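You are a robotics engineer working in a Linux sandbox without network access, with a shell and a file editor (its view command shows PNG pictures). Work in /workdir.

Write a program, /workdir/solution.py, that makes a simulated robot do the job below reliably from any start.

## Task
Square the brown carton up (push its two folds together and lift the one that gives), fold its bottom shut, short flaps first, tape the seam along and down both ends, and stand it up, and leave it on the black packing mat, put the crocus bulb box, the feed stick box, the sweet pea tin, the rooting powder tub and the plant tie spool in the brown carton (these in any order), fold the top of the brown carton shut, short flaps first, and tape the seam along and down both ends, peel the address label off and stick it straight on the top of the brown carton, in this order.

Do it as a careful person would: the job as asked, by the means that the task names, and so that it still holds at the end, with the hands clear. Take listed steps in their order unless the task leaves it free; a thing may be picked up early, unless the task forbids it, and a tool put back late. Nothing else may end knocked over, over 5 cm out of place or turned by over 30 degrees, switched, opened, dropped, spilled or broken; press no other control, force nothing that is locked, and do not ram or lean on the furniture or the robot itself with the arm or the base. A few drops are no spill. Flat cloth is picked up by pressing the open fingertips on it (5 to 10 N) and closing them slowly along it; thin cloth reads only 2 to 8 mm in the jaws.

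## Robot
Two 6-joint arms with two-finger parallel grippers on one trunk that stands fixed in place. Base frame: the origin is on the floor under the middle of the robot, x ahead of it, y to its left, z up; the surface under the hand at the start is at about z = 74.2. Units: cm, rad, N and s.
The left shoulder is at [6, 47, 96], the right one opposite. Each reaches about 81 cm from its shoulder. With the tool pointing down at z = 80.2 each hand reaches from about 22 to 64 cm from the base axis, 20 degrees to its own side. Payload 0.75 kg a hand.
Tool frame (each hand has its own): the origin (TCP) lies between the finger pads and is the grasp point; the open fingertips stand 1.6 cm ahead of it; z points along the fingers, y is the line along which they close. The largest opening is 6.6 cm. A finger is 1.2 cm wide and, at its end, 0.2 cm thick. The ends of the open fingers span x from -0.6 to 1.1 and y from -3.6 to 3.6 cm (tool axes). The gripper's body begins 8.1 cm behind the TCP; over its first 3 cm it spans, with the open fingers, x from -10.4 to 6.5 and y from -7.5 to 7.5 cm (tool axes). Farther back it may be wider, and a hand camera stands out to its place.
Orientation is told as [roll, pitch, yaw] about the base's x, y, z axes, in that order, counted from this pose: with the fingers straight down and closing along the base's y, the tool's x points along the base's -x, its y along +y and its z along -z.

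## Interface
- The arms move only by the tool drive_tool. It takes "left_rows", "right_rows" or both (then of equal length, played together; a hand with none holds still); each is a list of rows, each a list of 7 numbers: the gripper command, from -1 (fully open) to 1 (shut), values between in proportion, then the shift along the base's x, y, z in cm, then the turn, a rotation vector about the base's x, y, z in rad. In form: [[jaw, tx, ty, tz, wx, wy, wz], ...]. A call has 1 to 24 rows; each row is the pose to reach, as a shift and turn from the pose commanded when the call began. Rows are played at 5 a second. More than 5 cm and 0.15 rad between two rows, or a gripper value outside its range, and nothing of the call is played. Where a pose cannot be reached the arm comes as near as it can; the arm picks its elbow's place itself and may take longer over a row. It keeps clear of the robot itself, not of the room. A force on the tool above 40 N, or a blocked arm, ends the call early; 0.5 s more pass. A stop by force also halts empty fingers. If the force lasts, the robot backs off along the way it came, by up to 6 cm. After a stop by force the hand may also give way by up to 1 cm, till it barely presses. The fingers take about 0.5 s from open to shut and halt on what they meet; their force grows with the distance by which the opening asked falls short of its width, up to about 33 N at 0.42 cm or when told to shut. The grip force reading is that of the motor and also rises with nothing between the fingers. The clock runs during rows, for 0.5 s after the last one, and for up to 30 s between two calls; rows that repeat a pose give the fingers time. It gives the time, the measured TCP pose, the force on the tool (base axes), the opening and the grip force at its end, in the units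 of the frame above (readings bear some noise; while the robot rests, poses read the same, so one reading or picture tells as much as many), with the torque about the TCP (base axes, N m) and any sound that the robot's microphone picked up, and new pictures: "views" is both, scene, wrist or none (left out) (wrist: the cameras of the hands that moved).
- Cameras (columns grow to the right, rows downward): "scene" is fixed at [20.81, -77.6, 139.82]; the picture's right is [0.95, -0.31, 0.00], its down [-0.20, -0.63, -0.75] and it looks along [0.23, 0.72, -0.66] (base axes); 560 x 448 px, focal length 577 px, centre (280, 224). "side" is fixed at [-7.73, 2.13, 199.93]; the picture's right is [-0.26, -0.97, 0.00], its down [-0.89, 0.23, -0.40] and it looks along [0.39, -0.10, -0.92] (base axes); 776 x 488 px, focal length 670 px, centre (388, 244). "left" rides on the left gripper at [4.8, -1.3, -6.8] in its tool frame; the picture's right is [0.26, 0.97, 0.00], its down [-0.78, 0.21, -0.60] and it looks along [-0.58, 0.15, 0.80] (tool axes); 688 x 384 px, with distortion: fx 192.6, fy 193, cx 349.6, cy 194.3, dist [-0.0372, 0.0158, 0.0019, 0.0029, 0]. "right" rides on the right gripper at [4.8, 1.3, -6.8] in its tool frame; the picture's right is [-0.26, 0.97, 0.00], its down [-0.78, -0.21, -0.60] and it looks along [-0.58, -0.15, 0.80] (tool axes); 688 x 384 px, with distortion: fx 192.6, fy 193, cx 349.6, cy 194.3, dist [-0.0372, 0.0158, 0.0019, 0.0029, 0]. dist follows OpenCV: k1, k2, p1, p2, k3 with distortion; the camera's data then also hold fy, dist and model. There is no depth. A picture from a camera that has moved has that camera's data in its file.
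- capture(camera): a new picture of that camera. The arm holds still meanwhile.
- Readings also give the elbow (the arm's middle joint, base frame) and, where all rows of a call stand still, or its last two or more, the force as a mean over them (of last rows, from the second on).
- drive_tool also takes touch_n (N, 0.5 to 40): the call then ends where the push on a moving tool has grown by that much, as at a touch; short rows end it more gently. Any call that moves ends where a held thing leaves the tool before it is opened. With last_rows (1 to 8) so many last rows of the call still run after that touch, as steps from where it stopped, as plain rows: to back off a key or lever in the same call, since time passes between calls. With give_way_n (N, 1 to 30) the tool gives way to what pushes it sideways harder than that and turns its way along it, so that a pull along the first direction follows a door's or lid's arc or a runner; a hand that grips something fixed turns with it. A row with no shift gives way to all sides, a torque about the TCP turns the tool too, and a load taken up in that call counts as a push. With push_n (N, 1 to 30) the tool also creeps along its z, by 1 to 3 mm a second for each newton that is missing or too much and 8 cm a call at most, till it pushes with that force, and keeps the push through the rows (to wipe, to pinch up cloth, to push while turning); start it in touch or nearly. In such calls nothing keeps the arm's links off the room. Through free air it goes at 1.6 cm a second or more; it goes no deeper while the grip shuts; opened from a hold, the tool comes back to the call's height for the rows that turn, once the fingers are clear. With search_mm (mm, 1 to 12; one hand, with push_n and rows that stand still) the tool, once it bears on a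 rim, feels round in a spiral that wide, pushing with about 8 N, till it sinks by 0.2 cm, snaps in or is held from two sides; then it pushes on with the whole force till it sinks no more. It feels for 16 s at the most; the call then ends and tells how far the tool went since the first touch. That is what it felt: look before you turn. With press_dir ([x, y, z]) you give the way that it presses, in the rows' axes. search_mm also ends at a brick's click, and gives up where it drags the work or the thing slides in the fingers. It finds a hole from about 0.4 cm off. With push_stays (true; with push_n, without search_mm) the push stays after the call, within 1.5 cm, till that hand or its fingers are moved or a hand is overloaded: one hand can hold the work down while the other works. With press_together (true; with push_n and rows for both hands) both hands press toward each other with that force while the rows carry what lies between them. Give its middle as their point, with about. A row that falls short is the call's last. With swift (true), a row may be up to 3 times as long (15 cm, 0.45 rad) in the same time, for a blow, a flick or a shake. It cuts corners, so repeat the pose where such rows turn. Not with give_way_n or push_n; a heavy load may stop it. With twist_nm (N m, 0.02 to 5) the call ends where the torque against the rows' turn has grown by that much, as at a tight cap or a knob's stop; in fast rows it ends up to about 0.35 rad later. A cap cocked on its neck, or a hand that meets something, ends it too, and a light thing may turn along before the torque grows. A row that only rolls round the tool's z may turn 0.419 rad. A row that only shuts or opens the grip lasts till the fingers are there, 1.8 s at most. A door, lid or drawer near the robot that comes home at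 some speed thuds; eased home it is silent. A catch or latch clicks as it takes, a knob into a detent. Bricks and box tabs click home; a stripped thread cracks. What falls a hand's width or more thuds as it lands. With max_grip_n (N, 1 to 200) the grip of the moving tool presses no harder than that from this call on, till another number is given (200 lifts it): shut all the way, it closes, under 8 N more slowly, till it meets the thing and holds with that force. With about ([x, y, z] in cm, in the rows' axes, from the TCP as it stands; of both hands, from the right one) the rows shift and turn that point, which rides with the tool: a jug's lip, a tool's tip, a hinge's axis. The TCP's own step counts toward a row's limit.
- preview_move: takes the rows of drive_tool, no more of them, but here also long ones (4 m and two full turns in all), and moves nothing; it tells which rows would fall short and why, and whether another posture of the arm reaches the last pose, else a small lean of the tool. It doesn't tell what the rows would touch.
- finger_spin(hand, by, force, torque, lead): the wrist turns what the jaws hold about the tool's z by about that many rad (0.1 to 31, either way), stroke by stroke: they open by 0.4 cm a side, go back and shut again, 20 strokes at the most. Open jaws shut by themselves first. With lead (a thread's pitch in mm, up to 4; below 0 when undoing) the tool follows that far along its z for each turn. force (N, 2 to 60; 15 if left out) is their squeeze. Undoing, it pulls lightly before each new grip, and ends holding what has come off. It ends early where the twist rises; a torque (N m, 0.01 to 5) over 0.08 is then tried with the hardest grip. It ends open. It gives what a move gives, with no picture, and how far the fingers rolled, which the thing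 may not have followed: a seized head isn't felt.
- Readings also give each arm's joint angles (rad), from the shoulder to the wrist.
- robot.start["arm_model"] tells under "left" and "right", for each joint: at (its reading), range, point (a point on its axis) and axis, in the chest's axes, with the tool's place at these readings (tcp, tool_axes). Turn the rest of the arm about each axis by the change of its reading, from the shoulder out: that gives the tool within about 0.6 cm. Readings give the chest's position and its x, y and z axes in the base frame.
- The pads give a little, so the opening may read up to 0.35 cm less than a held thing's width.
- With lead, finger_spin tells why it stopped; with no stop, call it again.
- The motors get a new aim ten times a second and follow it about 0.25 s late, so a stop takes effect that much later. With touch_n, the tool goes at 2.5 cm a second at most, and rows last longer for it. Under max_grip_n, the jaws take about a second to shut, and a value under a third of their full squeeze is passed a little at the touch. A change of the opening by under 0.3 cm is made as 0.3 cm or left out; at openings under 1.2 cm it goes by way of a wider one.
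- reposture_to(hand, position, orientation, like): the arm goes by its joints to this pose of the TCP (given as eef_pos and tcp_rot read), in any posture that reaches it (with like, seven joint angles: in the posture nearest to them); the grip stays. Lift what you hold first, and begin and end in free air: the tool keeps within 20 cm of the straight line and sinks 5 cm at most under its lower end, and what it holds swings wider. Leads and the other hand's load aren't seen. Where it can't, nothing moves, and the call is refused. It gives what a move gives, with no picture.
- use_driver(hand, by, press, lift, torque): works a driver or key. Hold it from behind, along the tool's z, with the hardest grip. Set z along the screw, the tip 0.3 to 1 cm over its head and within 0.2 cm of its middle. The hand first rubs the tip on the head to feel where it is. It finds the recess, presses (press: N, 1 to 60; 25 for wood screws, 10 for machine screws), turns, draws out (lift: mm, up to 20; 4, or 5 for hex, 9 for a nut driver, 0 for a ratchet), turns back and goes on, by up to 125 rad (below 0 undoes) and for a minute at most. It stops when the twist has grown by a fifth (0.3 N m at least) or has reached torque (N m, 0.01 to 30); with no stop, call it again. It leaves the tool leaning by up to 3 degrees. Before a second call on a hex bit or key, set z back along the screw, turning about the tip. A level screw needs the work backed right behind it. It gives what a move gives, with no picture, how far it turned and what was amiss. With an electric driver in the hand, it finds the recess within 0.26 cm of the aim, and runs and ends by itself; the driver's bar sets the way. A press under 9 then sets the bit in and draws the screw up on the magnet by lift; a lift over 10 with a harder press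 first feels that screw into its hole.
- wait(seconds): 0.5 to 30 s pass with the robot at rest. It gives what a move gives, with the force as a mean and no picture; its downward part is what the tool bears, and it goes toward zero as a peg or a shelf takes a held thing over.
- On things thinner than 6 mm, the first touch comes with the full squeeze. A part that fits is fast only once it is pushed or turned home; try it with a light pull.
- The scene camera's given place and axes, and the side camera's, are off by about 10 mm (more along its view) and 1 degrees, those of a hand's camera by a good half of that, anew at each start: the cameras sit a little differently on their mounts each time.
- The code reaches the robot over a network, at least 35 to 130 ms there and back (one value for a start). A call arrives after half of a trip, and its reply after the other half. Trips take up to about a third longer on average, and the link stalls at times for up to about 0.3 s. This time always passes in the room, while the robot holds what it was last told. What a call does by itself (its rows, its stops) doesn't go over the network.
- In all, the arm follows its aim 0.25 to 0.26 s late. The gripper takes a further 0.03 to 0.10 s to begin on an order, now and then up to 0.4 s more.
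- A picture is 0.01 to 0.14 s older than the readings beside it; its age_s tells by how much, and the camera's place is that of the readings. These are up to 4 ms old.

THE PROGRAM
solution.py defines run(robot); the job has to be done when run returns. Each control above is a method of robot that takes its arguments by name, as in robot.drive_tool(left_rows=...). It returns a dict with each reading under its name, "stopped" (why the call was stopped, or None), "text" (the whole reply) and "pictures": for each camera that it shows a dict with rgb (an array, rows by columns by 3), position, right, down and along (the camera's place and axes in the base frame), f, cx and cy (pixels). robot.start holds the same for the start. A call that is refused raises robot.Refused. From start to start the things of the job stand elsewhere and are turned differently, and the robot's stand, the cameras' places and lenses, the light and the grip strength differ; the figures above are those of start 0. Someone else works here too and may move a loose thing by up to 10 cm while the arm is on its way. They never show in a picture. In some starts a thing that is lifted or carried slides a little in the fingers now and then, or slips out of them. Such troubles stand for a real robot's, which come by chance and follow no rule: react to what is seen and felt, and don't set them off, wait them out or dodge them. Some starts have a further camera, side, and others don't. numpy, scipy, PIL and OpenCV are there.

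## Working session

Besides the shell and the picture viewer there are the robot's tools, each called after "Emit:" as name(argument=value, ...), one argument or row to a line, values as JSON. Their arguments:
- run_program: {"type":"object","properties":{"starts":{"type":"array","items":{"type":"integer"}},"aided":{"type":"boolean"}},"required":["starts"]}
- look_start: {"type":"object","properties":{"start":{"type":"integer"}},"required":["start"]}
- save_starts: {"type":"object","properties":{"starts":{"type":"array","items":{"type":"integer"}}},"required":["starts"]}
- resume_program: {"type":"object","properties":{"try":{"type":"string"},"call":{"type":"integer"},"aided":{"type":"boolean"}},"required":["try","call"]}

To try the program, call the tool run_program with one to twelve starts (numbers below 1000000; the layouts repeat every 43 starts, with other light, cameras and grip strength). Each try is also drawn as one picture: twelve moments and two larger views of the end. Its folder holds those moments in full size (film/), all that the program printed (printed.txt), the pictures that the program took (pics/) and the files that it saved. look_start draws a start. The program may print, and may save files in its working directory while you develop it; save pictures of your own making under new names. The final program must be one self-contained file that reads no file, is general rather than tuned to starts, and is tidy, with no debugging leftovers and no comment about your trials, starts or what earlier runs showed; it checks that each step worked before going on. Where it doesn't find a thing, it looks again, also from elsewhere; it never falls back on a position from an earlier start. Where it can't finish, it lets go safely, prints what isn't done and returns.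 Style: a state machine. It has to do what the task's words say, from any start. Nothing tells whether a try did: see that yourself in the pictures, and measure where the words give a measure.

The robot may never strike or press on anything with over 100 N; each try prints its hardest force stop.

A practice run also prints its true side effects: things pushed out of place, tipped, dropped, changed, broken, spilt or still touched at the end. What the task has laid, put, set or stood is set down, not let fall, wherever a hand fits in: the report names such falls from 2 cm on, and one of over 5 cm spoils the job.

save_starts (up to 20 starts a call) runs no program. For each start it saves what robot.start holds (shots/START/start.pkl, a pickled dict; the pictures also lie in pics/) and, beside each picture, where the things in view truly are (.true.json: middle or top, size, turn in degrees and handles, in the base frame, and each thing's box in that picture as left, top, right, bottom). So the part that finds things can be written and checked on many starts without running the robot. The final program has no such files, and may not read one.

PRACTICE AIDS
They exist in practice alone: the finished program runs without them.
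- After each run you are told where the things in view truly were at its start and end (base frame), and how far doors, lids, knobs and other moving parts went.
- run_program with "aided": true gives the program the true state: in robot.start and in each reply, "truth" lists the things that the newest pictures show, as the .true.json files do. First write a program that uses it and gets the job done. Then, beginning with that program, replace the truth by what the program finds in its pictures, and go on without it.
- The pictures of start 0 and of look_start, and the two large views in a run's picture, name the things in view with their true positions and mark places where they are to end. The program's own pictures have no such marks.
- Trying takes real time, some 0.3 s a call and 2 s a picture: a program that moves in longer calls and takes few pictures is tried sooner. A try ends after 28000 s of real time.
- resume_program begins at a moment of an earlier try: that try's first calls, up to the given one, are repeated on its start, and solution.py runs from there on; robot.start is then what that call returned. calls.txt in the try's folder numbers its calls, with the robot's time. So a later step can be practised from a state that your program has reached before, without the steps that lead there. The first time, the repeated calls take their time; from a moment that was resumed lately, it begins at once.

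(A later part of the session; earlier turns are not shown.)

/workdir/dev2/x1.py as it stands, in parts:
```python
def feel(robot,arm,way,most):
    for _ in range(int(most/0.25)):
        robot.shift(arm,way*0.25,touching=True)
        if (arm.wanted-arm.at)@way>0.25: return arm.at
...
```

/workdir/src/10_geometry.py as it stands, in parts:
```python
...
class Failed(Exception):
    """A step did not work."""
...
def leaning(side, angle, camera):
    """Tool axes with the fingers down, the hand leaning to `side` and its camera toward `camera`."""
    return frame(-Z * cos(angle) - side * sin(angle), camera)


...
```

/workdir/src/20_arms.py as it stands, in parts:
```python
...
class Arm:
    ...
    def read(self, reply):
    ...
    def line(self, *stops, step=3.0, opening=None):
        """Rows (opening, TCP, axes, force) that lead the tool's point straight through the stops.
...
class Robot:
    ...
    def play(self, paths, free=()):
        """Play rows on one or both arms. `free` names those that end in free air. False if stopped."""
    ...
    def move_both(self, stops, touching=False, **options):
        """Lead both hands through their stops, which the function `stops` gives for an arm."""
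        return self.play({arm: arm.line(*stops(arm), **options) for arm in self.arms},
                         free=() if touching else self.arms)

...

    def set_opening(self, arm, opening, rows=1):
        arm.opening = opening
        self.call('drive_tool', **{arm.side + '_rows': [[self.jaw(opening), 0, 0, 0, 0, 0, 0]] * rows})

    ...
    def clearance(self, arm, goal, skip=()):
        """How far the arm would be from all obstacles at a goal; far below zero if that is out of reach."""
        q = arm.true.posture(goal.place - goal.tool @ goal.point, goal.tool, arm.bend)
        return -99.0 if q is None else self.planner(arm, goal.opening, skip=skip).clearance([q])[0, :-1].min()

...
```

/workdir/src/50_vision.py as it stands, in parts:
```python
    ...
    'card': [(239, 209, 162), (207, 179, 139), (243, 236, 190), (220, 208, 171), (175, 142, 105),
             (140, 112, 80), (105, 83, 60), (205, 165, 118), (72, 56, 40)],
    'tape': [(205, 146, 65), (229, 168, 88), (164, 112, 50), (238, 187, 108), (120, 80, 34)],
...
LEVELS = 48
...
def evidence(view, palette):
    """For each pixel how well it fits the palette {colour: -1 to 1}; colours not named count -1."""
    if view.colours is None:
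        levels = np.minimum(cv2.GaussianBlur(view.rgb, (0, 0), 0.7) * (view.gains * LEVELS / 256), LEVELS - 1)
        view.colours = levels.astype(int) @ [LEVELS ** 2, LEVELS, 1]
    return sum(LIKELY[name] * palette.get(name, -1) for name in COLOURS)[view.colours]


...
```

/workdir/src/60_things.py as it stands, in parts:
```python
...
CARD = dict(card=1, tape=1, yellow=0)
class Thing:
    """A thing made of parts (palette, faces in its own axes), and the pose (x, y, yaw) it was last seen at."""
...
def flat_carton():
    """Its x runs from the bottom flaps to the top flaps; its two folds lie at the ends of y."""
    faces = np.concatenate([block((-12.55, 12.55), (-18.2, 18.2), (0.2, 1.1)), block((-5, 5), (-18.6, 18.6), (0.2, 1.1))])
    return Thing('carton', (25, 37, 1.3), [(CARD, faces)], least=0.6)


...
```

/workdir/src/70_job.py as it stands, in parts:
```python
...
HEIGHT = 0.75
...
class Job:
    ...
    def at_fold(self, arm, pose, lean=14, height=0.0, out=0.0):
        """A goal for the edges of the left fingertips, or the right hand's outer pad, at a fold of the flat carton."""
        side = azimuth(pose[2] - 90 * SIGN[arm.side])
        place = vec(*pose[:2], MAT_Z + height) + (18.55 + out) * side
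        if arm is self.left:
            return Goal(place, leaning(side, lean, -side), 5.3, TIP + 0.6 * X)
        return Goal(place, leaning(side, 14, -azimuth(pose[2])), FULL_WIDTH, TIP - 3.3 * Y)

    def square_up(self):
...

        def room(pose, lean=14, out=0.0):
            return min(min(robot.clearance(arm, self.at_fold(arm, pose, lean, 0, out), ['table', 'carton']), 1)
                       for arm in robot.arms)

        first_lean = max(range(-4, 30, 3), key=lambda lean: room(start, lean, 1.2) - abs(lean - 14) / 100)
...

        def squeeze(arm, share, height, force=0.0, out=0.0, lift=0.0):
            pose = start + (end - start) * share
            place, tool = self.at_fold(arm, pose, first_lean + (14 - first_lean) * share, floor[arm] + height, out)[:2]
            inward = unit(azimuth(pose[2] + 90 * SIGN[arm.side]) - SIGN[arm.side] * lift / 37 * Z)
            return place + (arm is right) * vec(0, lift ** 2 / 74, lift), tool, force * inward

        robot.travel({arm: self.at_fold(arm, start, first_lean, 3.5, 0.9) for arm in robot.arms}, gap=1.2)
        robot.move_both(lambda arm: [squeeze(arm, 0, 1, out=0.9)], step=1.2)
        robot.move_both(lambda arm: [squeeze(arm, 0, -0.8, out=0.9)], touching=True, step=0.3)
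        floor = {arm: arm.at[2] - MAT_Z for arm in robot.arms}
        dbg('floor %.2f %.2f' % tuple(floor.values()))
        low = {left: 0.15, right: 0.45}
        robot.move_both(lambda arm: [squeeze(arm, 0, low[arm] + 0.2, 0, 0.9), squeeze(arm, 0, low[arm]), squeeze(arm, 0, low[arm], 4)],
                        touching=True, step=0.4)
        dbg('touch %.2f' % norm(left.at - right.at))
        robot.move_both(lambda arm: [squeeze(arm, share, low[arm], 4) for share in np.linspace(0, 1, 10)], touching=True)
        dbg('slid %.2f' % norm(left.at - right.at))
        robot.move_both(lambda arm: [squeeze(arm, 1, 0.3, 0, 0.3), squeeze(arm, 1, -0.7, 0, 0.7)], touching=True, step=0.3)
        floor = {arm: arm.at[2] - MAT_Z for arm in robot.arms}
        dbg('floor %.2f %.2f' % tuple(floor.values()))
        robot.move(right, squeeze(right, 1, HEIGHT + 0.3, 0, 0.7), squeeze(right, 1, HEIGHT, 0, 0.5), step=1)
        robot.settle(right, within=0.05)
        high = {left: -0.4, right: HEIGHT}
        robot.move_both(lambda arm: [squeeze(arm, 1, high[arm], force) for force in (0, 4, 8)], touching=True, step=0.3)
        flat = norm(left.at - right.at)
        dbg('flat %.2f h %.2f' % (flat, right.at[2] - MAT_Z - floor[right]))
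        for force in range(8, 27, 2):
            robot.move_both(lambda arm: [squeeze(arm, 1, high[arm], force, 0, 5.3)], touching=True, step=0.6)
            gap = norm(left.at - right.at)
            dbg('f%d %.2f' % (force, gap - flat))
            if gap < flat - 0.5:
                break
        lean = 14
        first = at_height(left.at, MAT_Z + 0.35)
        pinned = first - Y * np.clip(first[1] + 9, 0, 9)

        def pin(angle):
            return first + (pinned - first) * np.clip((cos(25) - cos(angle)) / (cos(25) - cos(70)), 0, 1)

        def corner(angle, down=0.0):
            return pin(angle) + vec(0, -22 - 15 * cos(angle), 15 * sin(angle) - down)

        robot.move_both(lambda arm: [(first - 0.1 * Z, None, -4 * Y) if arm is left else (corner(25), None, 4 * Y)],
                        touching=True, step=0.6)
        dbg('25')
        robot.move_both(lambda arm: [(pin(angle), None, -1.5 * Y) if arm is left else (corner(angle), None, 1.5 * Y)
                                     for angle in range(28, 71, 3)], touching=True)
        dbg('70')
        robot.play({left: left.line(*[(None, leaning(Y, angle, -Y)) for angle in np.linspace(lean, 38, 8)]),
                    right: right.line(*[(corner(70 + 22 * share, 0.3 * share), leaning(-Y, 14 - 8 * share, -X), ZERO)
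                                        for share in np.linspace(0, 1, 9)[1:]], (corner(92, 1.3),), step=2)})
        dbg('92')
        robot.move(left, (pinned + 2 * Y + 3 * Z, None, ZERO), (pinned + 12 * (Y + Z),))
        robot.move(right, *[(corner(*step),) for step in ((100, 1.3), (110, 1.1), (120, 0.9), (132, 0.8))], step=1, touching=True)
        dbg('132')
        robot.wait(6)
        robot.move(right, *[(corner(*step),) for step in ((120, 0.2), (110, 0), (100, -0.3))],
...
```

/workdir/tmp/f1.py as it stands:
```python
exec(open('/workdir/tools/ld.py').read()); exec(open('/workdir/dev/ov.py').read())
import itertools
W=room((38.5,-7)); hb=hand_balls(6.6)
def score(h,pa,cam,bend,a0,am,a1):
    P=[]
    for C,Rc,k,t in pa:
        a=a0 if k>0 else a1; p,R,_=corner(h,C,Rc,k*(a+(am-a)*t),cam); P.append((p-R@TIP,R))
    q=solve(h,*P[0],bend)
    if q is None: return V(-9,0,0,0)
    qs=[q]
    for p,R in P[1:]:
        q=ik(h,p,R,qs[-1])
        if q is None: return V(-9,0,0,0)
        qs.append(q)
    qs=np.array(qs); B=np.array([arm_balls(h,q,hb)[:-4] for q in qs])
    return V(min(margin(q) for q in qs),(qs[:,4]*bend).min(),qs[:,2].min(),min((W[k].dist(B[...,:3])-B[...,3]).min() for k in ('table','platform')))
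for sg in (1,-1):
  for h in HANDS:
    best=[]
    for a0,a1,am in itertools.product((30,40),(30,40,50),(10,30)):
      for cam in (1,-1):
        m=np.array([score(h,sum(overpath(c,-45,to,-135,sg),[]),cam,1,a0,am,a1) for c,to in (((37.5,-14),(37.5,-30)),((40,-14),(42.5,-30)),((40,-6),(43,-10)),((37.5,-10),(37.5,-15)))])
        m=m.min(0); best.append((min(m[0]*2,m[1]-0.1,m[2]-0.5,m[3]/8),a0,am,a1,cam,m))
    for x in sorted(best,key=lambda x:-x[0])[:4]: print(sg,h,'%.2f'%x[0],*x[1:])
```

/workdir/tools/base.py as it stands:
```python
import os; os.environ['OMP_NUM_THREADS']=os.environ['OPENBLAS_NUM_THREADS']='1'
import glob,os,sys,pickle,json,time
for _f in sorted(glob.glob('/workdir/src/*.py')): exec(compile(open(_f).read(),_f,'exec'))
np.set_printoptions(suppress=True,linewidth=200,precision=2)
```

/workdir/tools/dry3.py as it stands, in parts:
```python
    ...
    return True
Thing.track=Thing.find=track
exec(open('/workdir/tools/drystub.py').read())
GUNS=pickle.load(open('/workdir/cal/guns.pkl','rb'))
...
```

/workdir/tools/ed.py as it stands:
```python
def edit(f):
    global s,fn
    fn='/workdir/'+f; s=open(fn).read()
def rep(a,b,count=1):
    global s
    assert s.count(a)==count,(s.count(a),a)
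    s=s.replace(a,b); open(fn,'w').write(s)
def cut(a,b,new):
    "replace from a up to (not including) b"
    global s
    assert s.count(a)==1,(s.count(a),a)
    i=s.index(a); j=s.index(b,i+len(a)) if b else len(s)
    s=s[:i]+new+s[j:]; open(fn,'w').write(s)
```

```bash
cd /workdir && cat > /tmp/e.py <<'EOF'
exec(open('/workdir/tools/ed.py').read())
edit('src/70_job.py')
rep('''        def room(pose, lean=14, out=0.0):
            return min(min(robot.clearance(arm, self.at_fold(arm, pose, lean, 0, out), ['table', 'carton']), 1)
                       for arm in robot.arms)
''','''        def room(pose, lean=14, out=0.0):
            return sum(min(robot.clearance(arm, self.at_fold(arm, pose, lean, -1, out), ['table', 'carton']), 0.5)
                       for arm in robot.arms)
''')
rep('''        lean = 14
        first = at_height''','''        return 'bend_over'

    def bend_over(self):
        robot, left, right = self.robot, self.left, self.right
        first = at_height''')
rep("(pin(angle), None, -1.5 * Y) if arm is left else (corner(angle), None, 1.5 * Y)\n","(pin(angle), leaning(Y, 14 + (angle - 25) / 4, -Y), -1.5 * Y) if arm is left\n                                     else (corner(angle), None, 1.5 * Y) ")
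rep("                                     for angle in range(28, 71, 3)]","for angle in range(28, 71, 3)]")
rep("np.linspace(lean, 38, 8)","np.linspace(25, 38, 8)")
EOF
python3 /tmp/e.py && python3 tools/dry3.py stop=stand_on_top gap=0.0 2>&1 | tail -42; ./mk -r 081 square_up STOP=stand_on_top FLAPS=zz
```

```text
2 square_up[r:tape -2.3] bend_over[l:crocus -1.4] 
3 square_up[l:crocus -1.2] bend_over[l:crocus -1.4] 
4 square_up[r:tape -1.2] 
10 bend_over[l:rooting -0.3] 
13 square_up[r:tape -1.1] 
15 bend_over[l:plant -1.3] 
17 bend_over[l:crocus -0.9] 
19 FAIL square_up the left arm cannot reach [38. -3. 75.] [133] 
20 square_up[r:tape -1.1] 
22 bend_over[l:crocus -0.3] 
23 square_up[r:tape -0.7] 
32 bend_over[l:crocus -0.2] 
33 square_up[r:tape -1.0] 
35 square_up[r:tape -0.3] bend_over[l:rooting -1.4] 
36 square_up[l:crocus -0.2] bend_over[l:crocus -0.8] 
38 bend_over[l:crocus -1.2] 
081_start0 27; 081_start21 27; 081_start24 27; 081_start9 27; 
```

Emit:
resume_program(
  try="081_start24",
  call=27,
  aided=true,
)

```text
start 24: the program ran to its end; ended at 86 s after 35 calls; force stops 1, the hardest at 54 N; side effects: none; picture: runs/084_start24/film.png
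truly, at the start (base frame, cm): brown carton middle [37.5, -7.2, 74.4], turned -110.0 degrees; black packing mat top [38.5, -12.0, 74.2], turned 90.0 degrees; crocus bulb box middle [37.9, 27.1, 76.0], turned 179.0 degrees; brown carton inside top [33.3, -5.7, 82.0], turned -110.0 degrees; feed stick box middle [30.1, 16.7, 75.2], turned -48.0 degrees; sweet pea tin middle [42.8, 12.7, 75.2], turned 11.0 degrees; rooting powder tub middle [54.6, 14.7, 76.0], turned -57.0 degrees; plant tie spool middle [57.0, 7.0, 76.0], turned -80.0 degrees; address label middle [61.6, -22.2, 81.5], turned -86.0 degrees; brown carton left bottom flap middle [30.7, -1.1, 75.0], turned to 0.0 degrees (shut 90.0, open 0.0); brown carton left wall middle [38.7, -3.9, 75.0], turned to 2.0 degrees (shut 90.0, open 0.0); brown carton front bottom flap middle [29.2, -4.2, 74.4], turned to 0.0 degrees (shut 90.0, open 0.0); brown carton back wall middle [32.5, -21.3, 75.3], turned to 178.0 degrees (shut 90.0, open 0.0); brown carton back bottom flap middle [24.2, -18.4, 75.3], turned to 0.0 degrees (shut 90.0, open 0.0); brown carton right wall middle [31.4, -24.7, 74.6], turned to 2.0 degrees (shut 90.0, open 0.0); brown carton right bottom flap middle [23.4, -21.8, 74.6], turned to -0.0 degrees (shut 90.0, open 0.0)
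truly, at the end (base frame, cm): brown carton middle [36.4, -3.9, 74.4], turned -93.0 degrees; black packing mat top [38.5, -12.0, 74.2], turned 90.0 degrees; crocus bulb box middle [37.9, 27.1, 76.0], turned 179.0 degrees; brown carton inside top [31.9, -3.7, 82.0], turned -93.0 degrees; feed stick box middle [30.1, 16.7, 75.2], turned -48.0 degrees; sweet pea tin middle [42.8, 12.7, 75.2], turned 11.0 degrees; rooting powder tub middle [54.6, 14.7, 76.0], turned -57.0 degrees; plant tie spool middle [57.0, 7.0, 76.0], turned -80.0 degrees; address label middle [61.6, -22.2, 81.5], turned -86.0 degrees; brown carton left wall middle [36.6, -0.4, 75.0], turned to 2.0 degrees (shut 90.0, open 0.0); brown carton left bottom flap middle [28.1, 0.1, 75.0], turned to 0.0 degrees (shut 90.0, open 0.0); brown carton left top flap middle [45.0, -0.9, 75.0], turned to 0.0 degrees (shut 90.0, open 0.0); brown carton right wall middle [35.4, -22.4, 74.6], turned to 2.0 degrees (shut 90.0, open 0.0); brown carton front bottom flap middle [27.5, -3.4, 74.4], turned to 0.0 degrees (shut 90.0, open 0.0); brown carton front top flap middle [45.2, -4.4, 74.4], turned to 0.0 degrees (shut 90.0, open 0.0); brown carton right top flap middle [43.8, -22.8, 74.6], turned to -0.0 degrees (shut 90.0, open 0.0)
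truly, parts that move: brown carton left bottom flap turns from 90 (shut) to 0 (open) degrees: 0 at the start, 0 to 0 on the way, 0 at the end; brown carton left wall turns from 90 (shut) to 0 (open) degrees: 2 at the start, 2 to 2 on the way, 2 at the end; brown carton front bottom flap turns from 90 (shut) to 0 (open) degrees: 0 at the start, 0 to 0 on the way, 0 at the end; brown carton back wall turns from 90 (shut) to 0 (open) degrees: 178 at the start, 178 to 178 on the way, 178 at the end; brown carton back bottom flap turns from 90 (shut) to 0 (open) degrees: 0 at the start, 0 to 0 on the way, 0 at the end; brown carton right wall turns from 90 (shut) to 0 (open) degrees: 2 at the start, 2 to 2 on the way, 2 at the end; brown carton right bottom flap turns from 90 (shut) to 0 (open) degrees: -0 at the start, -0 to -0 on the way, -0 at the end; brown carton right top flap turns from 90 (shut) to 0 (open) degrees: -0 at the start, -0 to -0 on the way, -0 at the end
== #27 t25 square_up
#31 see carton [ 34.7 -14.4 -19.4] q0.9 moved 0.3 bw178 lw2 rw2
#31 see carton [ 34.7 -14.4 -19.4] q0.9 moved 0.3 bw178 lw2 rw2
#31 see carton [ 34.7 -14.4 -19.4] q0.9 moved 1.5 bw178 lw2 rw2
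#35 see carton [ 34.8 -14.5 -19.6] q1.0 moved 0.2 bw178 rw2
#35 see carton [ 34.8 -14.5 -19.6] q1.0 moved 0.2 bw178 rw2
#35 see carton [ 34.8 -14.5 -19.6] q1.0 moved 0.1 bw178 rw2
#39 see carton [ 34.9 -14.3 -19.9] q1.2 moved 0.2 _[37.5 -7.2 74.4] y-110 t0 bw178 lw2 rw2
  #42 STOP stopped in row 6 (right hand): the force on the tool passed its limit at 54 N (the readings are from after the
#42 floor 0.26 0.05 l[0. 0. 0.] F[-2  2  4] w5.3 r[0. 0. 0.] F[-7 -5 17] w6.6 _[37.5 -7.2 74.4] y-110 t0 bw178 lw2 rw2
#43 touch 34.83 l[-0.4 -1.4  1.5] F[-7  8  3] w5.3 r[0.6 0.6 0.5] F[-2 -4  1] w6.6 _[37.8 -6.4 74.4] y-109 t0 bw178 lw2 rw2
#44 slid 34.99 l[ 0.2 -1.3  1.5] F[ 6 -7 -4] w5.3 r[0.2 0.8 0.4] F[-5 -2  2] w6.6 _[36.5 -4.4 74.4] y-93 t0 bw178 lw2 rw2
#45 floor 1.04 0.03 l[ 0.6 -0.6  1.5] F[ 0 -2  3] w5.3 r[0.2 0.3 0.7] F[-3 -1 16] w6.5 _[36.5 -4.4 74.4] y-93 t0 bw178 lw2 rw2
#49 flat 33.62 h 0.95 l[-0.4 -2.1  1.7] F[ 1 -1 -5] w5.3 r[-0.2  1.4  0.2] F[-3 -2  0] w6.6 _[36.4 -3.9 74.4] y-93 t0 bw178 lw2 rw2
#50 f8 -0.20 l[-0.4 -2.3  1.8] F[-1  1 -3] w5.3 r[-0.4  1.2  0.1] F[ 2 -1 -5] w6.6 _[36.4 -3.9 74.4] y-93 t0 bw178 lw2 rw2
#51 f10 -0.75 l[-0.4 -2.5  2. ] F[ 0  0 -4] w5.3 r[-0.5  1.5  0.2] F[ 0 -1 -4] w6.6 _[36.4 -3.9 74.4] y-93 t0 bw178 lw2 rw2
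== #51 t59 bend_over
#52 25 l[ 0.1 -1.3  1.9] F[-5  7  2] w5.3 r[-0.4  0.4 -0.1] F[ 6  2 -3] w6.6 _[36.4 -3.9 74.4] y-93 t0 lw2 rw2
#53 70 l[ 0.4 -0.9  1.9] F[-8 10  2] w5.3 r[-0.1  0.2 -0.1] F[-1  0 -4] w6.6 _[36.4 -3.9 74.4] y-93 t0 bw178 lw2
#54 92 l[ 0.3 -0.9  1.6] F[ 5 -8 -5] w5.3 r[-0.1 -0.1  0. ] F[1 0 2] w6.6 _[36.4 -3.9 74.4] y-93 t0 bw178 lw2
#56 132 l[ 0.7 -0.4  1.4] F[ 6 -5 -2] w5.3 r[-0.   0.   0.1] F[-5 -5  0] w6.6 _[36.4 -3.9 74.4] y-93 t0 bw178 lw2 rw2
#62 see carton [35.8 -2.7 -1.9  4.9] q1.0 moved 14.8 _[36.4 -3.9 74.4] y-93 t0 lw2 rw2
#62 see carton [ 35.2 -15.1  -3.  230. ] q0.5 moved 4.0 _[36.4 -3.9 74.4] y-93 t0 lw2 rw2
Traceback TypeError 'NoneType' object is not subscriptable [('bend_over', 1291), ('locate', 1163), ('search', 1157), ('find', 979)]
end #62 t86 real 46
```

```bash
cd /workdir && ls runs/084_start24 runs/084_start24/film && python3 -c "
import cv2,numpy as np
a=[cv2.imread('runs/084_start24/fit0%d_carton.png'%k) for k in (31,39)]
cv2.imwrite('tmp/a.png',np.vstack(a))"
```

```text
runs/084_start24:
calls.txt
film
film.png
fit031_carton.png
fit035_carton.png
fit039_carton.png
fit062_carton.png
pics
printed.txt
solution.py
states.pkl

runs/084_start24/film:
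00_25s.png
01_25s.png
02_28s.png
03_38s.png
04_43s.png
05_49s.png
06_56s.png
07_64s.png
08_72s.png
09_86s.png
10_86s.png
11_86s.png
```

View /workdir/tmp/a.png

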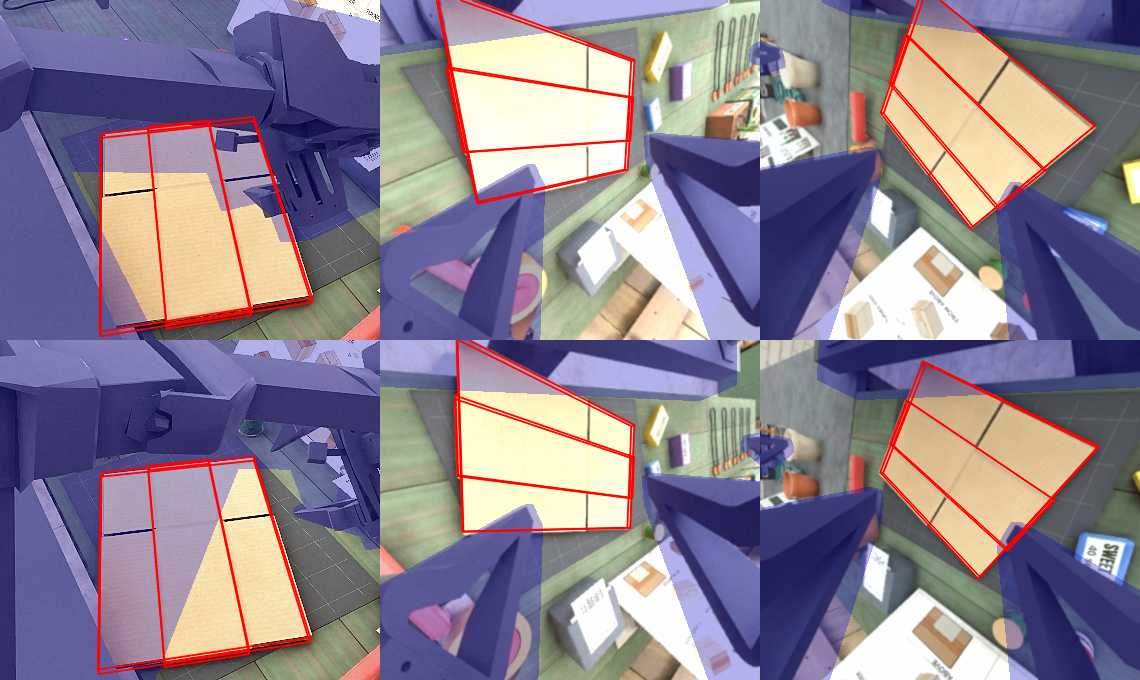

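```bash
cd /workdir && ls runs/084_start24/pics | head -20; python3 -c "
import cv2,numpy as np
a=cv2.imread('tmp/a.png')[:,:,::-1]
for p in [(520,60),(520,110),(540,160),(600,90),(470,120),(690,220),(520,420),(520,470),(690,600),(700,640),(950,150),(200,250)]: print(p,a[p[1]-2:p[1]+3,p[0]-2:p[0]+3].mean((0,1)).round())
"; cat tools/vw.py | head -80
```

```text
033_scene.json
033_scene.png
035_scene.json
035_scene.png
036_right.json
036_right.png
037_left.json
037_left.png
039_scene.json
039_scene.png
040_right.json
040_right.png
041_left.json
041_left.png
043_scene.json
043_scene.png
044_right.json
044_right.png
045_left.json
045_left.png
(520, 60) [255. 255. 216.]
(520, 110) [255. 254. 230.]
(540, 160) [254. 254. 234.]
(600, 90) [254. 156. 142.]
(470, 120) [255. 254. 233.]
(690, 220) [ 61.  56. 110.]
(520, 420) [254. 107.  86.]
(520, 470) [254. 254. 210.]
(690, 600) [177. 177. 234.]
(700, 640) [177. 170. 217.]
(950, 150) [249. 121.  95.]
(200, 250) [244. 211. 159.]
exec(open('/workdir/tools/base.py').read())
class FakeArm:
    def __init__(s,side): s.side=side; s.true=Linkage(side); s.q=s.goal_q=np.zeros(6)
    correct=Arm.correct
class FakeRobot:
    def __init__(s): s.arms=[FakeArm(x) for x in SIGN]
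def mkview(d):
    v=View.__new__(View); vars(v).update(d); return v
def load_survey(run,side=False):
    vs,mounts,truth=pickle.load(open(run+'/views.pkl','rb')); e=Eyes.__new__(Eyes); e.robot=FakeRobot(); e.mounts=dict(mounts); e.gains={}
    if not side: e.mounts.pop('side')
    vs=[mkview(d) for d in vs if d['name'] in e.mounts]
    for v in vs: v.arms={a.side:(a.true,*v.arms[a.side]) for a in e.robot.arms}
    return e,vs
def truth_of(st):
    T={}
    for f in glob.glob('/workdir/shots/%d/pics/*.true.json'%(st%43)):
        for t in json.load(open(f))['things']: T[t['name']]=t
    return T
def poly(im,v,P,col=(0,0,255),sc=1):
    P=np.array(P,float); P=np.vstack([P,P[:1]])
    for a,b in zip(P[:-1],P[1:]):
        L=a+(b-a)*np.linspace(0,1,20)[:,None]; L=L[v.homogeneous(L)[:,2]>1]
        if len(L)>1:
            uv=(v.pixels(L)+0.5)*sc-0.5; uv=uv[np.abs(uv).max(1)<3000]
            if len(uv)>1: cv2.polylines(im,[(uv*16).astype(np.int32)],False,col,1,cv2.LINE_AA,4)
def sheet(ims,cols,out,scale=1.0):
    h=max(i.shape[0] for i in ims); w=max(i.shape[1] for i in ims)
    ims=[cv2.copyMakeBorder(i,0,h-i.shape[0],0,w-i.shape[1],0) for i in ims]
    while len(ims)%cols: ims.append(ims[0]*0)
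    im=np.vstack([np.hstack(ims[i:i+cols]) for i in range(0,len(ims),cols)])
    cv2.imwrite(out,cv2.resize(im,None,fx=scale,fy=scale,interpolation=cv2.INTER_AREA))
def shade(v):
    im=v.rgb[:,:,::-1].copy(); im[~v.open]=im[~v.open]*0.7+np.array([60,0,0]); return im
def calibrated(st):
    vs=pickle.load(open('/workdir/cal/v%d.pkl'%st,'rb'))
    for v in vs: v.colours=None; v.mask_robot()
    return vs
SHOW=dict(table=(60,120,60),twine=(0,255,0),dark=(40,40,40),pale=(255,255,255),card=(140,190,230),tape=(0,120,255),yellow=(0,255,255),red=(0,0,255),purple=(255,0,200),blue=(255,120,0))
def classes(v):
    evidence(v,{}); return sum(LIKELY[n][:,None]*np.array(c) for n,c in SHOW.items())[v.colours].astype(np.uint8)
def layout(st):
    T=truth_of(st); m=T['black packing mat']['top']; o=dict(mat=vec(m[0],m[1],0))
    if 'brown carton' in T: c=T['brown carton']; yaw=wrap(c['yaw']+90,180); p=vec(*c['centre'])-7.5*azimuth(yaw+90)
    else:
        c=T.get('brown carton left wall'); k=11
        if not c: c=T['brown carton back wall']; k=-7.5
        yaw=wrap(heading(c['axis']),180); p=vec(*c['centre'])-k*azimuth(yaw+90)
    o['carton']=vec(p[0],p[1],yaw)
    for g in goods():
        t=T.get(g.name)
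        if t: o[g.name]=vec(*t['centre'][:2],wrap(t['yaw'],180) if g.period else 0)
    l=T.get('address label')
    if l: o['label']=vec(*l['centre'][:2],wrap(l['yaw']+90,180))
    return o
```

```bash
cd /workdir && ls -t tools cal | head -70; cat tools/base.py
```

```text
cal:
guns.pkl
guns.py
v37.pkl
v22.pkl
v31.pkl
v3.pkl
v21.pkl
v39.pkl
f1.py
h1.py
d2.py
t22.pkl
t37.pkl
t3.pkl
t31.pkl
t21.pkl
t39.pkl
d1.py
g1.py
c4.py
cols.pkl
c3.py
c2.py
c1.py
b2.py
b1.py
design.py
a2.py
a1.pkl
a1.py
sfm.py

tools:
dry3.py
drystub.py
vw.py
ed.py
base.py
dry2.py
dry.py
ld.py
dq.py
stiff.py
last.sh
fitc.py
fitb.py
st.py
rect.py
fric3.py
fric2.py
fric.py
common.py
plot.py
m.py
summ2.py
mont.py
summ.py
import os; os.environ['OMP_NUM_THREADS']=os.environ['OPENBLAS_NUM_THREADS']='1'
import glob,os,sys,pickle,json,time
for _f in sorted(glob.glob('/workdir/src/*.py')): exec(compile(open(_f).read(),_f,'exec'))
np.set_printoptions(suppress=True,linewidth=200,precision=2)
```

```bash
cd /workdir && cat cal/f1.py | head -30; cat > /tmp/e.py <<'EOF'
exec(open('/workdir/tools/ed.py').read())
edit('src/50_vision.py')
rep("(105, 83, 60), (205, 165, 118), (72, 56, 40)],","(105, 83, 60), (205, 165, 118), (72, 56, 40), (255, 254, 210), (255, 254, 230)],")
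rep("""        levels = np.minimum(cv2.GaussianBlur(view.rgb, (0, 0), 0.7) * (view.gains * LEVELS / 256), LEVELS - 1)
""","""        rgb = cv2.GaussianBlur(view.rgb, (0, 0), 0.7)
        levels = np.minimum(rgb * np.where(rgb[..., 1:2] < 250, view.gains, 1) * (LEVELS / 256), LEVELS - 1)
""")
edit('src/60_things.py')
rep("[(CARD, faces)], least=0.6)","[(CARD, faces)], least=0.5)")
EOF
python3 /tmp/e.py; cat tools/stiff.py | head -20
```

```text
exec(open('/workdir/tools/vw.py').read())
GUN={21:(42.9,-35.8,5),31:(47.9,-35.8,5),37:(44.8,-44.8,3),39:(42.9,-40.8,5),3:(41.6,-34.8,4),22:(49.6,-52.5,-5)}
for st in map(int,sys.argv[1:]):
    vs=calibrated(st); T=truth_of(st); g=GUN[st]; c=T['brown carton']; vs=[vs[k] for k in (0,1,2,3,8,9,12,13,16)]
    tr={n:(*t['centre'][:2],t['yaw']) for n,t in T.items() if 'yaw' in t and 'centre' in t}
    tr['tape gun']=(*(vec(g[0],g[1],0)+about(Z,g[2])@vec(14.15,-5.05,0))[:2],g[2]); tr['carton']=(*(vec(*c['centre'])+about(Z,c['yaw'])@vec(7.5,0,0))[:2],c['yaw']+90)
    tr['mat']=(*T['black packing mat']['top'][:2],0); l=tr['address label']; tr['label']=(l[0],l[1],l[2]+90); o=[]; t0=time.time()
    for th in goods()+[tape_gun(),flat_carton(),packing_mat(),address_label()]:
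        t=vec(*tr[th.name]); p,q=th.refine(vs,t+[.5,-.5,2],(1,1,5)); d=p-t
        o.append('%s %.2f %.2f %.1f q%.1f'%(th.name[:4],d[0],d[1],wrap(d[2],180) if th.period else 0,q))
    print(st,' | '.join(o),'%.0fs'%(time.time()-t0))
import sys,pickle,glob,importlib.util,numpy as np
spec=importlib.util.spec_from_file_location('sol','/workdir/solution.py'); S=importlib.util.module_from_spec(spec); spec.loader.exec_module(S)
D={'left':[],'right':[]}
for f in sorted(glob.glob('/workdir/runs/0[45]*/states.pkl')):
    if int(f.split('/')[-2][:3])<42: continue
    for n,s in pickle.load(open(f,'rb')).items():
        n,arms,mem=pickle.loads(s)
        for h,a in arms.items():
            qa=S.ik(h,*a['aim'],a['q'])
            if qa is None: continue
            J=S.jac(h,a['q']); tau=J[:3].T@a['F']/100+J[3:].T@a['T']
            D[h].append(np.r_[a['q']-qa,tau,a['q']-qa+S.sag(h,a['q'],a['load']),a['q']])
for h in D:
    A=np.array(D[h]); print(h,len(A))
    for j in range(6):
        d,t=A[:,j],A[:,6+j]
        G=np.array([S.sag(h,q,(0,S.O)) for q in A[:,18:]])[:,j]
        M=np.c_[d,G,np.ones(len(d))]; k=np.linalg.lstsq(M,t,rcond=None)[0]
        print(j,'kp,g,c',k,'res %.3f'%np.std(t-M@k),'range d',np.round([d.min(),d.max()],3),'tau',np.round([t.min(),t.max()],2))
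```

```bash
cd /workdir && cat > /tmp/e.py <<'EOF'
exec(open('/workdir/tools/ed.py').read())
edit('src/20_arms.py')
rep('''    def set_opening(''','''    def feel(self, arms, way, reach):
        """Lead the hands on in small steps till each is held back by what it touches."""
        for _ in range(int(reach / 0.25)):
            self.play({arm: arm.line((arm.wanted + 0.25 * way,)) for arm in arms})
            arms = [arm for arm in arms if (arm.wanted - arm.at) @ way < 0.2]
            if not arms:
                return
        raise Failed('a hand feels nothing where it should')

    def set_opening(''')
edit('src/70_job.py')
rep('''        robot.move_both(lambda arm: [squeeze(arm, 0, 1, out=0.9)], step=1.2)
        robot.move_both(lambda arm: [squeeze(arm, 0, -0.8, out=0.9)], touching=True, step=0.3)
''','''        robot.move_both(lambda arm: [squeeze(arm, 0, 1.4, out=0.9)], step=1.2)
        robot.move_both(lambda arm: [squeeze(arm, 0, 0.7, out=0.9)])
        robot.feel(robot.arms, -Z, 2)
''')
rep('''        robot.move_both(lambda arm: [squeeze(arm, 1, 0.3, 0, 0.3), squeeze(arm, 1, -0.7, 0, 0.7)], touching=True, step=0.3)
''','''        robot.move_both(lambda arm: [squeeze(arm, 1, low[arm], 0, 0.3), squeeze(arm, 1, 0.7, 0, 0.8)], step=0.5)
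        robot.move_both(lambda arm: [squeeze(arm, 1, 0.4, 0, 0.8)])
        robot.feel(robot.arms, -Z, 2)
''')
rep("high = {left: -0.4, right: HEIGHT}","high = {left: -0.3, right: HEIGHT}")
edit('tools/dry3.py')
rep("Thing.track=Thing.find=track","Thing.track=Thing.find=track\nRobot.feel=lambda s,arms,way,reach:s.play({a:a.line((a.wanted+0.6*way,)) for a in arms})")
EOF
python3 /tmp/e.py; ./mk -r 081 square_up STOP=stand_on_top FLAPS=zz
```

```text
081_start0 27; 081_start21 27; 081_start24 27; 081_start9 27; 
```

Emit:
resume_program(
  try="081_start24",
  call=27,
  aided=true,
)

```text
start 24: the program ran to its end; ended at 79 s after 33 calls; force stops 0; side effects: none; picture: runs/085_start24/film.png
truly, at the start (base frame, cm): brown carton middle [37.5, -7.2, 74.4], turned -110.0 degrees; black packing mat top [38.5, -12.0, 74.2], turned 90.0 degrees; crocus bulb box middle [37.9, 27.1, 76.0], turned 179.0 degrees; brown carton inside top [33.3, -5.7, 82.0], turned -110.0 degrees; feed stick box middle [30.1, 16.7, 75.2], turned -48.0 degrees; sweet pea tin middle [42.8, 12.7, 75.2], turned 11.0 degrees; rooting powder tub middle [54.6, 14.7, 76.0], turned -57.0 degrees; plant tie spool middle [57.0, 7.0, 76.0], turned -80.0 degrees; address label middle [61.6, -22.2, 81.5], turned -86.0 degrees; brown carton left bottom flap middle [30.7, -1.1, 75.0], turned to 0.0 degrees (shut 90.0, open 0.0); brown carton left wall middle [38.7, -3.9, 75.0], turned to 2.0 degrees (shut 90.0, open 0.0); brown carton front bottom flap middle [29.2, -4.2, 74.4], turned to 0.0 degrees (shut 90.0, open 0.0); brown carton back wall middle [32.5, -21.3, 75.3], turned to 178.0 degrees (shut 90.0, open 0.0); brown carton back bottom flap middle [24.2, -18.4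, 75.3], turned to 0.0 degrees (shut 90.0, open 0.0); brown carton right wall middle [31.4, -24.7, 74.6], turned to 2.0 degrees (shut 90.0, open 0.0); brown carton right bottom flap middle [23.4, -21.8, 74.6], turned to -0.0 degrees (shut 90.0, open 0.0)
truly, at the end (base frame, cm): brown carton middle [39.5, -10.7, 74.4], turned -86.0 degrees; black packing mat top [38.5, -12.0, 74.2], turned 90.0 degrees; crocus bulb box middle [37.9, 27.1, 76.0], turned 179.0 degrees; brown carton inside top [35.0, -11.0, 82.0], turned -86.0 degrees; feed stick box middle [30.1, 16.7, 75.2], turned -48.0 degrees; sweet pea tin middle [42.8, 12.7, 75.2], turned 11.0 degrees; rooting powder tub middle [54.6, 14.7, 76.0], turned -57.0 degrees; plant tie spool middle [57.0, 7.0, 76.0], turned -80.0 degrees; address label middle [61.6, -22.2, 81.5], turned -86.0 degrees; brown carton right bottom flap middle [32.2, -29.7, 74.6], turned to -0.0 degrees (shut 90.0, open 0.0); brown carton right wall middle [40.6, -29.2, 74.6], turned to 2.0 degrees (shut 90.0, open 0.0); brown carton back bottom flap middle [31.6, -26.2, 75.3], turned to 0.0 degrees (shut 90.0, open 0.0); brown carton back wall middle [40.4, -25.7, 75.3], turned to 178.0 degrees (shut 90.0, open 0.0); brown carton left wall middle [39.3, -7.2, 75.0], turned to 2.0 degrees (shut 90.0, open 0.0); brown carton left bottom flap middle [30.8, -7.7, 75.0], turned to 0.0 degrees (shut 90.0, open 0.0); brown carton right top flap middle [49.1, -28.6, 74.6], turned to -0.0 degrees (shut 90.0, open 0.0)
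truly, parts that move: brown carton left bottom flap turns from 90 (shut) to 0 (open) degrees: 0 at the start, 0 to 0 on the way, 0 at the end; brown carton left wall turns from 90 (shut) to 0 (open) degrees: 2 at the start, 2 to 2 on the way, 2 at the end; brown carton front bottom flap turns from 90 (shut) to 0 (open) degrees: 0 at the start, 0 to 0.1 on the way, 0.1 at the end; brown carton back wall turns from 90 (shut) to 0 (open) degrees: 178 at the start, 178 to 178 on the way, 178 at the end; brown carton back bottom flap turns from 90 (shut) to 0 (open) degrees: 0 at the start, 0 to 0 on the way, 0 at the end; brown carton right wall turns from 90 (shut) to 0 (open) degrees: 2 at the start, 2 to 2 on the way, 2 at the end; brown carton right bottom flap turns from 90 (shut) to 0 (open) degrees: -0 at the start, -0 to -0 on the way, -0 at the end; brown carton right top flap turns from 90 (shut) to 0 (open) degrees: -0 at the start, -0 to -0 on the way, -0 at the end
== #27 t25 square_up
#31 see carton [ 34.9 -14.3 -19.2] q1.2 moved 0.2 bw178 lw2 rw2
#38 floor 0.24 0.03 l[0.1 0.1 0.3] F[-7  8  5] w5.2 r[0.4 0.3 0.3] F[-4 -8 17] w6.6 bw178 lw2 rw2
#39 touch 37.18 l[ 0.1  0.1 -0. ] F[-4 11  3] w5.3 r[ 0.1 -0.  -0. ] F[-4 -8  5] w6.6 bw178 lw2 rw2
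#40 slid 37.23 l[ 0.2  0.1 -0.1] F[ 4  0 -3] w5.3 r[ 0.1 -0.   0.1] F[-5 -4  2] w6.6 bw178 lw2 rw2
#43 floor 0.59 0.59 l[-0.  -0.   0.2] F[0 1 2] w5.3 r[0.5 0.1 0.4] F[-4 -2  3] w6.6 bw178 lw2 rw2
#47 flat 33.97 h 1.14 l[-1.1 -1.7  0.7] F[-4  6  2] w5.3 r[0.1 1.4 0.4] F[-4 -2  2] w6.6 bw178 lw2 rw2
#48 f8 0.11 l[-1.  -1.8  0.8] F[-4  5  1] w5.3 r[-0.3  1.3  0. ] F[ 1 -2 -4] w6.6 bw178 lw2 rw2
#49 f10 -0.58 l[-1.2 -2.2  0.8] F[-2  5  0] w5.3 r[-0.4  1.7  0.2] F[ 0 -1 -4] w6.6 bw178 lw2 rw2
== #49 t52 bend_over
#50 25 l[-0.3 -0.9  0.8] F[-5  8  4] w5.3 r[-0.2  0.5 -0.1] F[ 6  3 -3] w6.6 bw178 lw2 rw2
#51 70 l[ 0.4 -0.4  1. ] F[-6 10  5] w5.3 r[-0.   0.2 -0.1] F[ 0  0 -4] w6.6 bw178 lw2 rw2
#52 92 l[ 0.4 -0.5  1.2] F[ 6 -6  0] w5.3 r[-0.1  0.1  0. ] F[ 0 -1  2] w6.6 bw178 lw2 rw2
#54 132 l[ 0.2 -0.   0.1] F[ 5 -6 -3] w5.3 r[0.  0.  0.1] F[-3 -6  0] w6.6 bw178 lw2 rw2
#60 see carton [  42.6  -22.3   26.1 -105. ] q0.5 moved 7.3 _[ 39.5 -10.7  74.4] y-86 t0 bw178 lw2 rw2
#60 see carton [ 39.5 -11.3   2.4 -28.9] q1.1 moved 5.8 _[ 39.5 -10.7  74.4] y-86 t0 bw178 lw2 rw2
end #60 t79 real 34
```

```bash
cd /workdir && cat > /tmp/e.py <<'EOF'
exec(open('/workdir/tools/ed.py').read())
edit('src/20_arms.py')
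cut('''    def feel(self''','''    def set_opening(''','''    def feel(self, arms, way, reach):
        """Lead the hands on in small steps till each, having begun to move, is held back."""
        going = set()
        for _ in range(int(reach / 0.2)):
            before = {arm: arm.at for arm in arms}
            self.play({arm: arm.line((arm.wanted + 0.2 * way,)) for arm in arms})
            progress = {arm: (arm.at - before[arm]) @ way for arm in arms}
            arms = [arm for arm in arms if progress[arm] > 0.07 or arm not in going]
            going.update(arm for arm in arms if progress[arm] > 0.12)
            if not arms:
                return
        raise Failed('a hand feels nothing where it should')

''')
edit('src/70_job.py')
rep('''squeeze(arm, 1, 0.7, 0, 0.8)], step=0.5)
        robot.move_both(lambda arm: [squeeze(arm, 1, 0.4, 0, 0.8)])''','''squeeze(arm, 1, 1.4, 0, 0.8)], step=0.7)
        robot.move_both(lambda arm: [squeeze(arm, 1, 0.5, 0, 0.8)])''')
rep("squeeze(arm, 0, 0.7, out=0.9)","squeeze(arm, 0, 0.8, out=0.9)")
EOF
python3 /tmp/e.py; ./mk -r 081 square_up STOP=bend_over FLAPS=zz
```

```text
081_start0 27; 081_start21 27; 081_start24 27; 081_start9 27; 
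```

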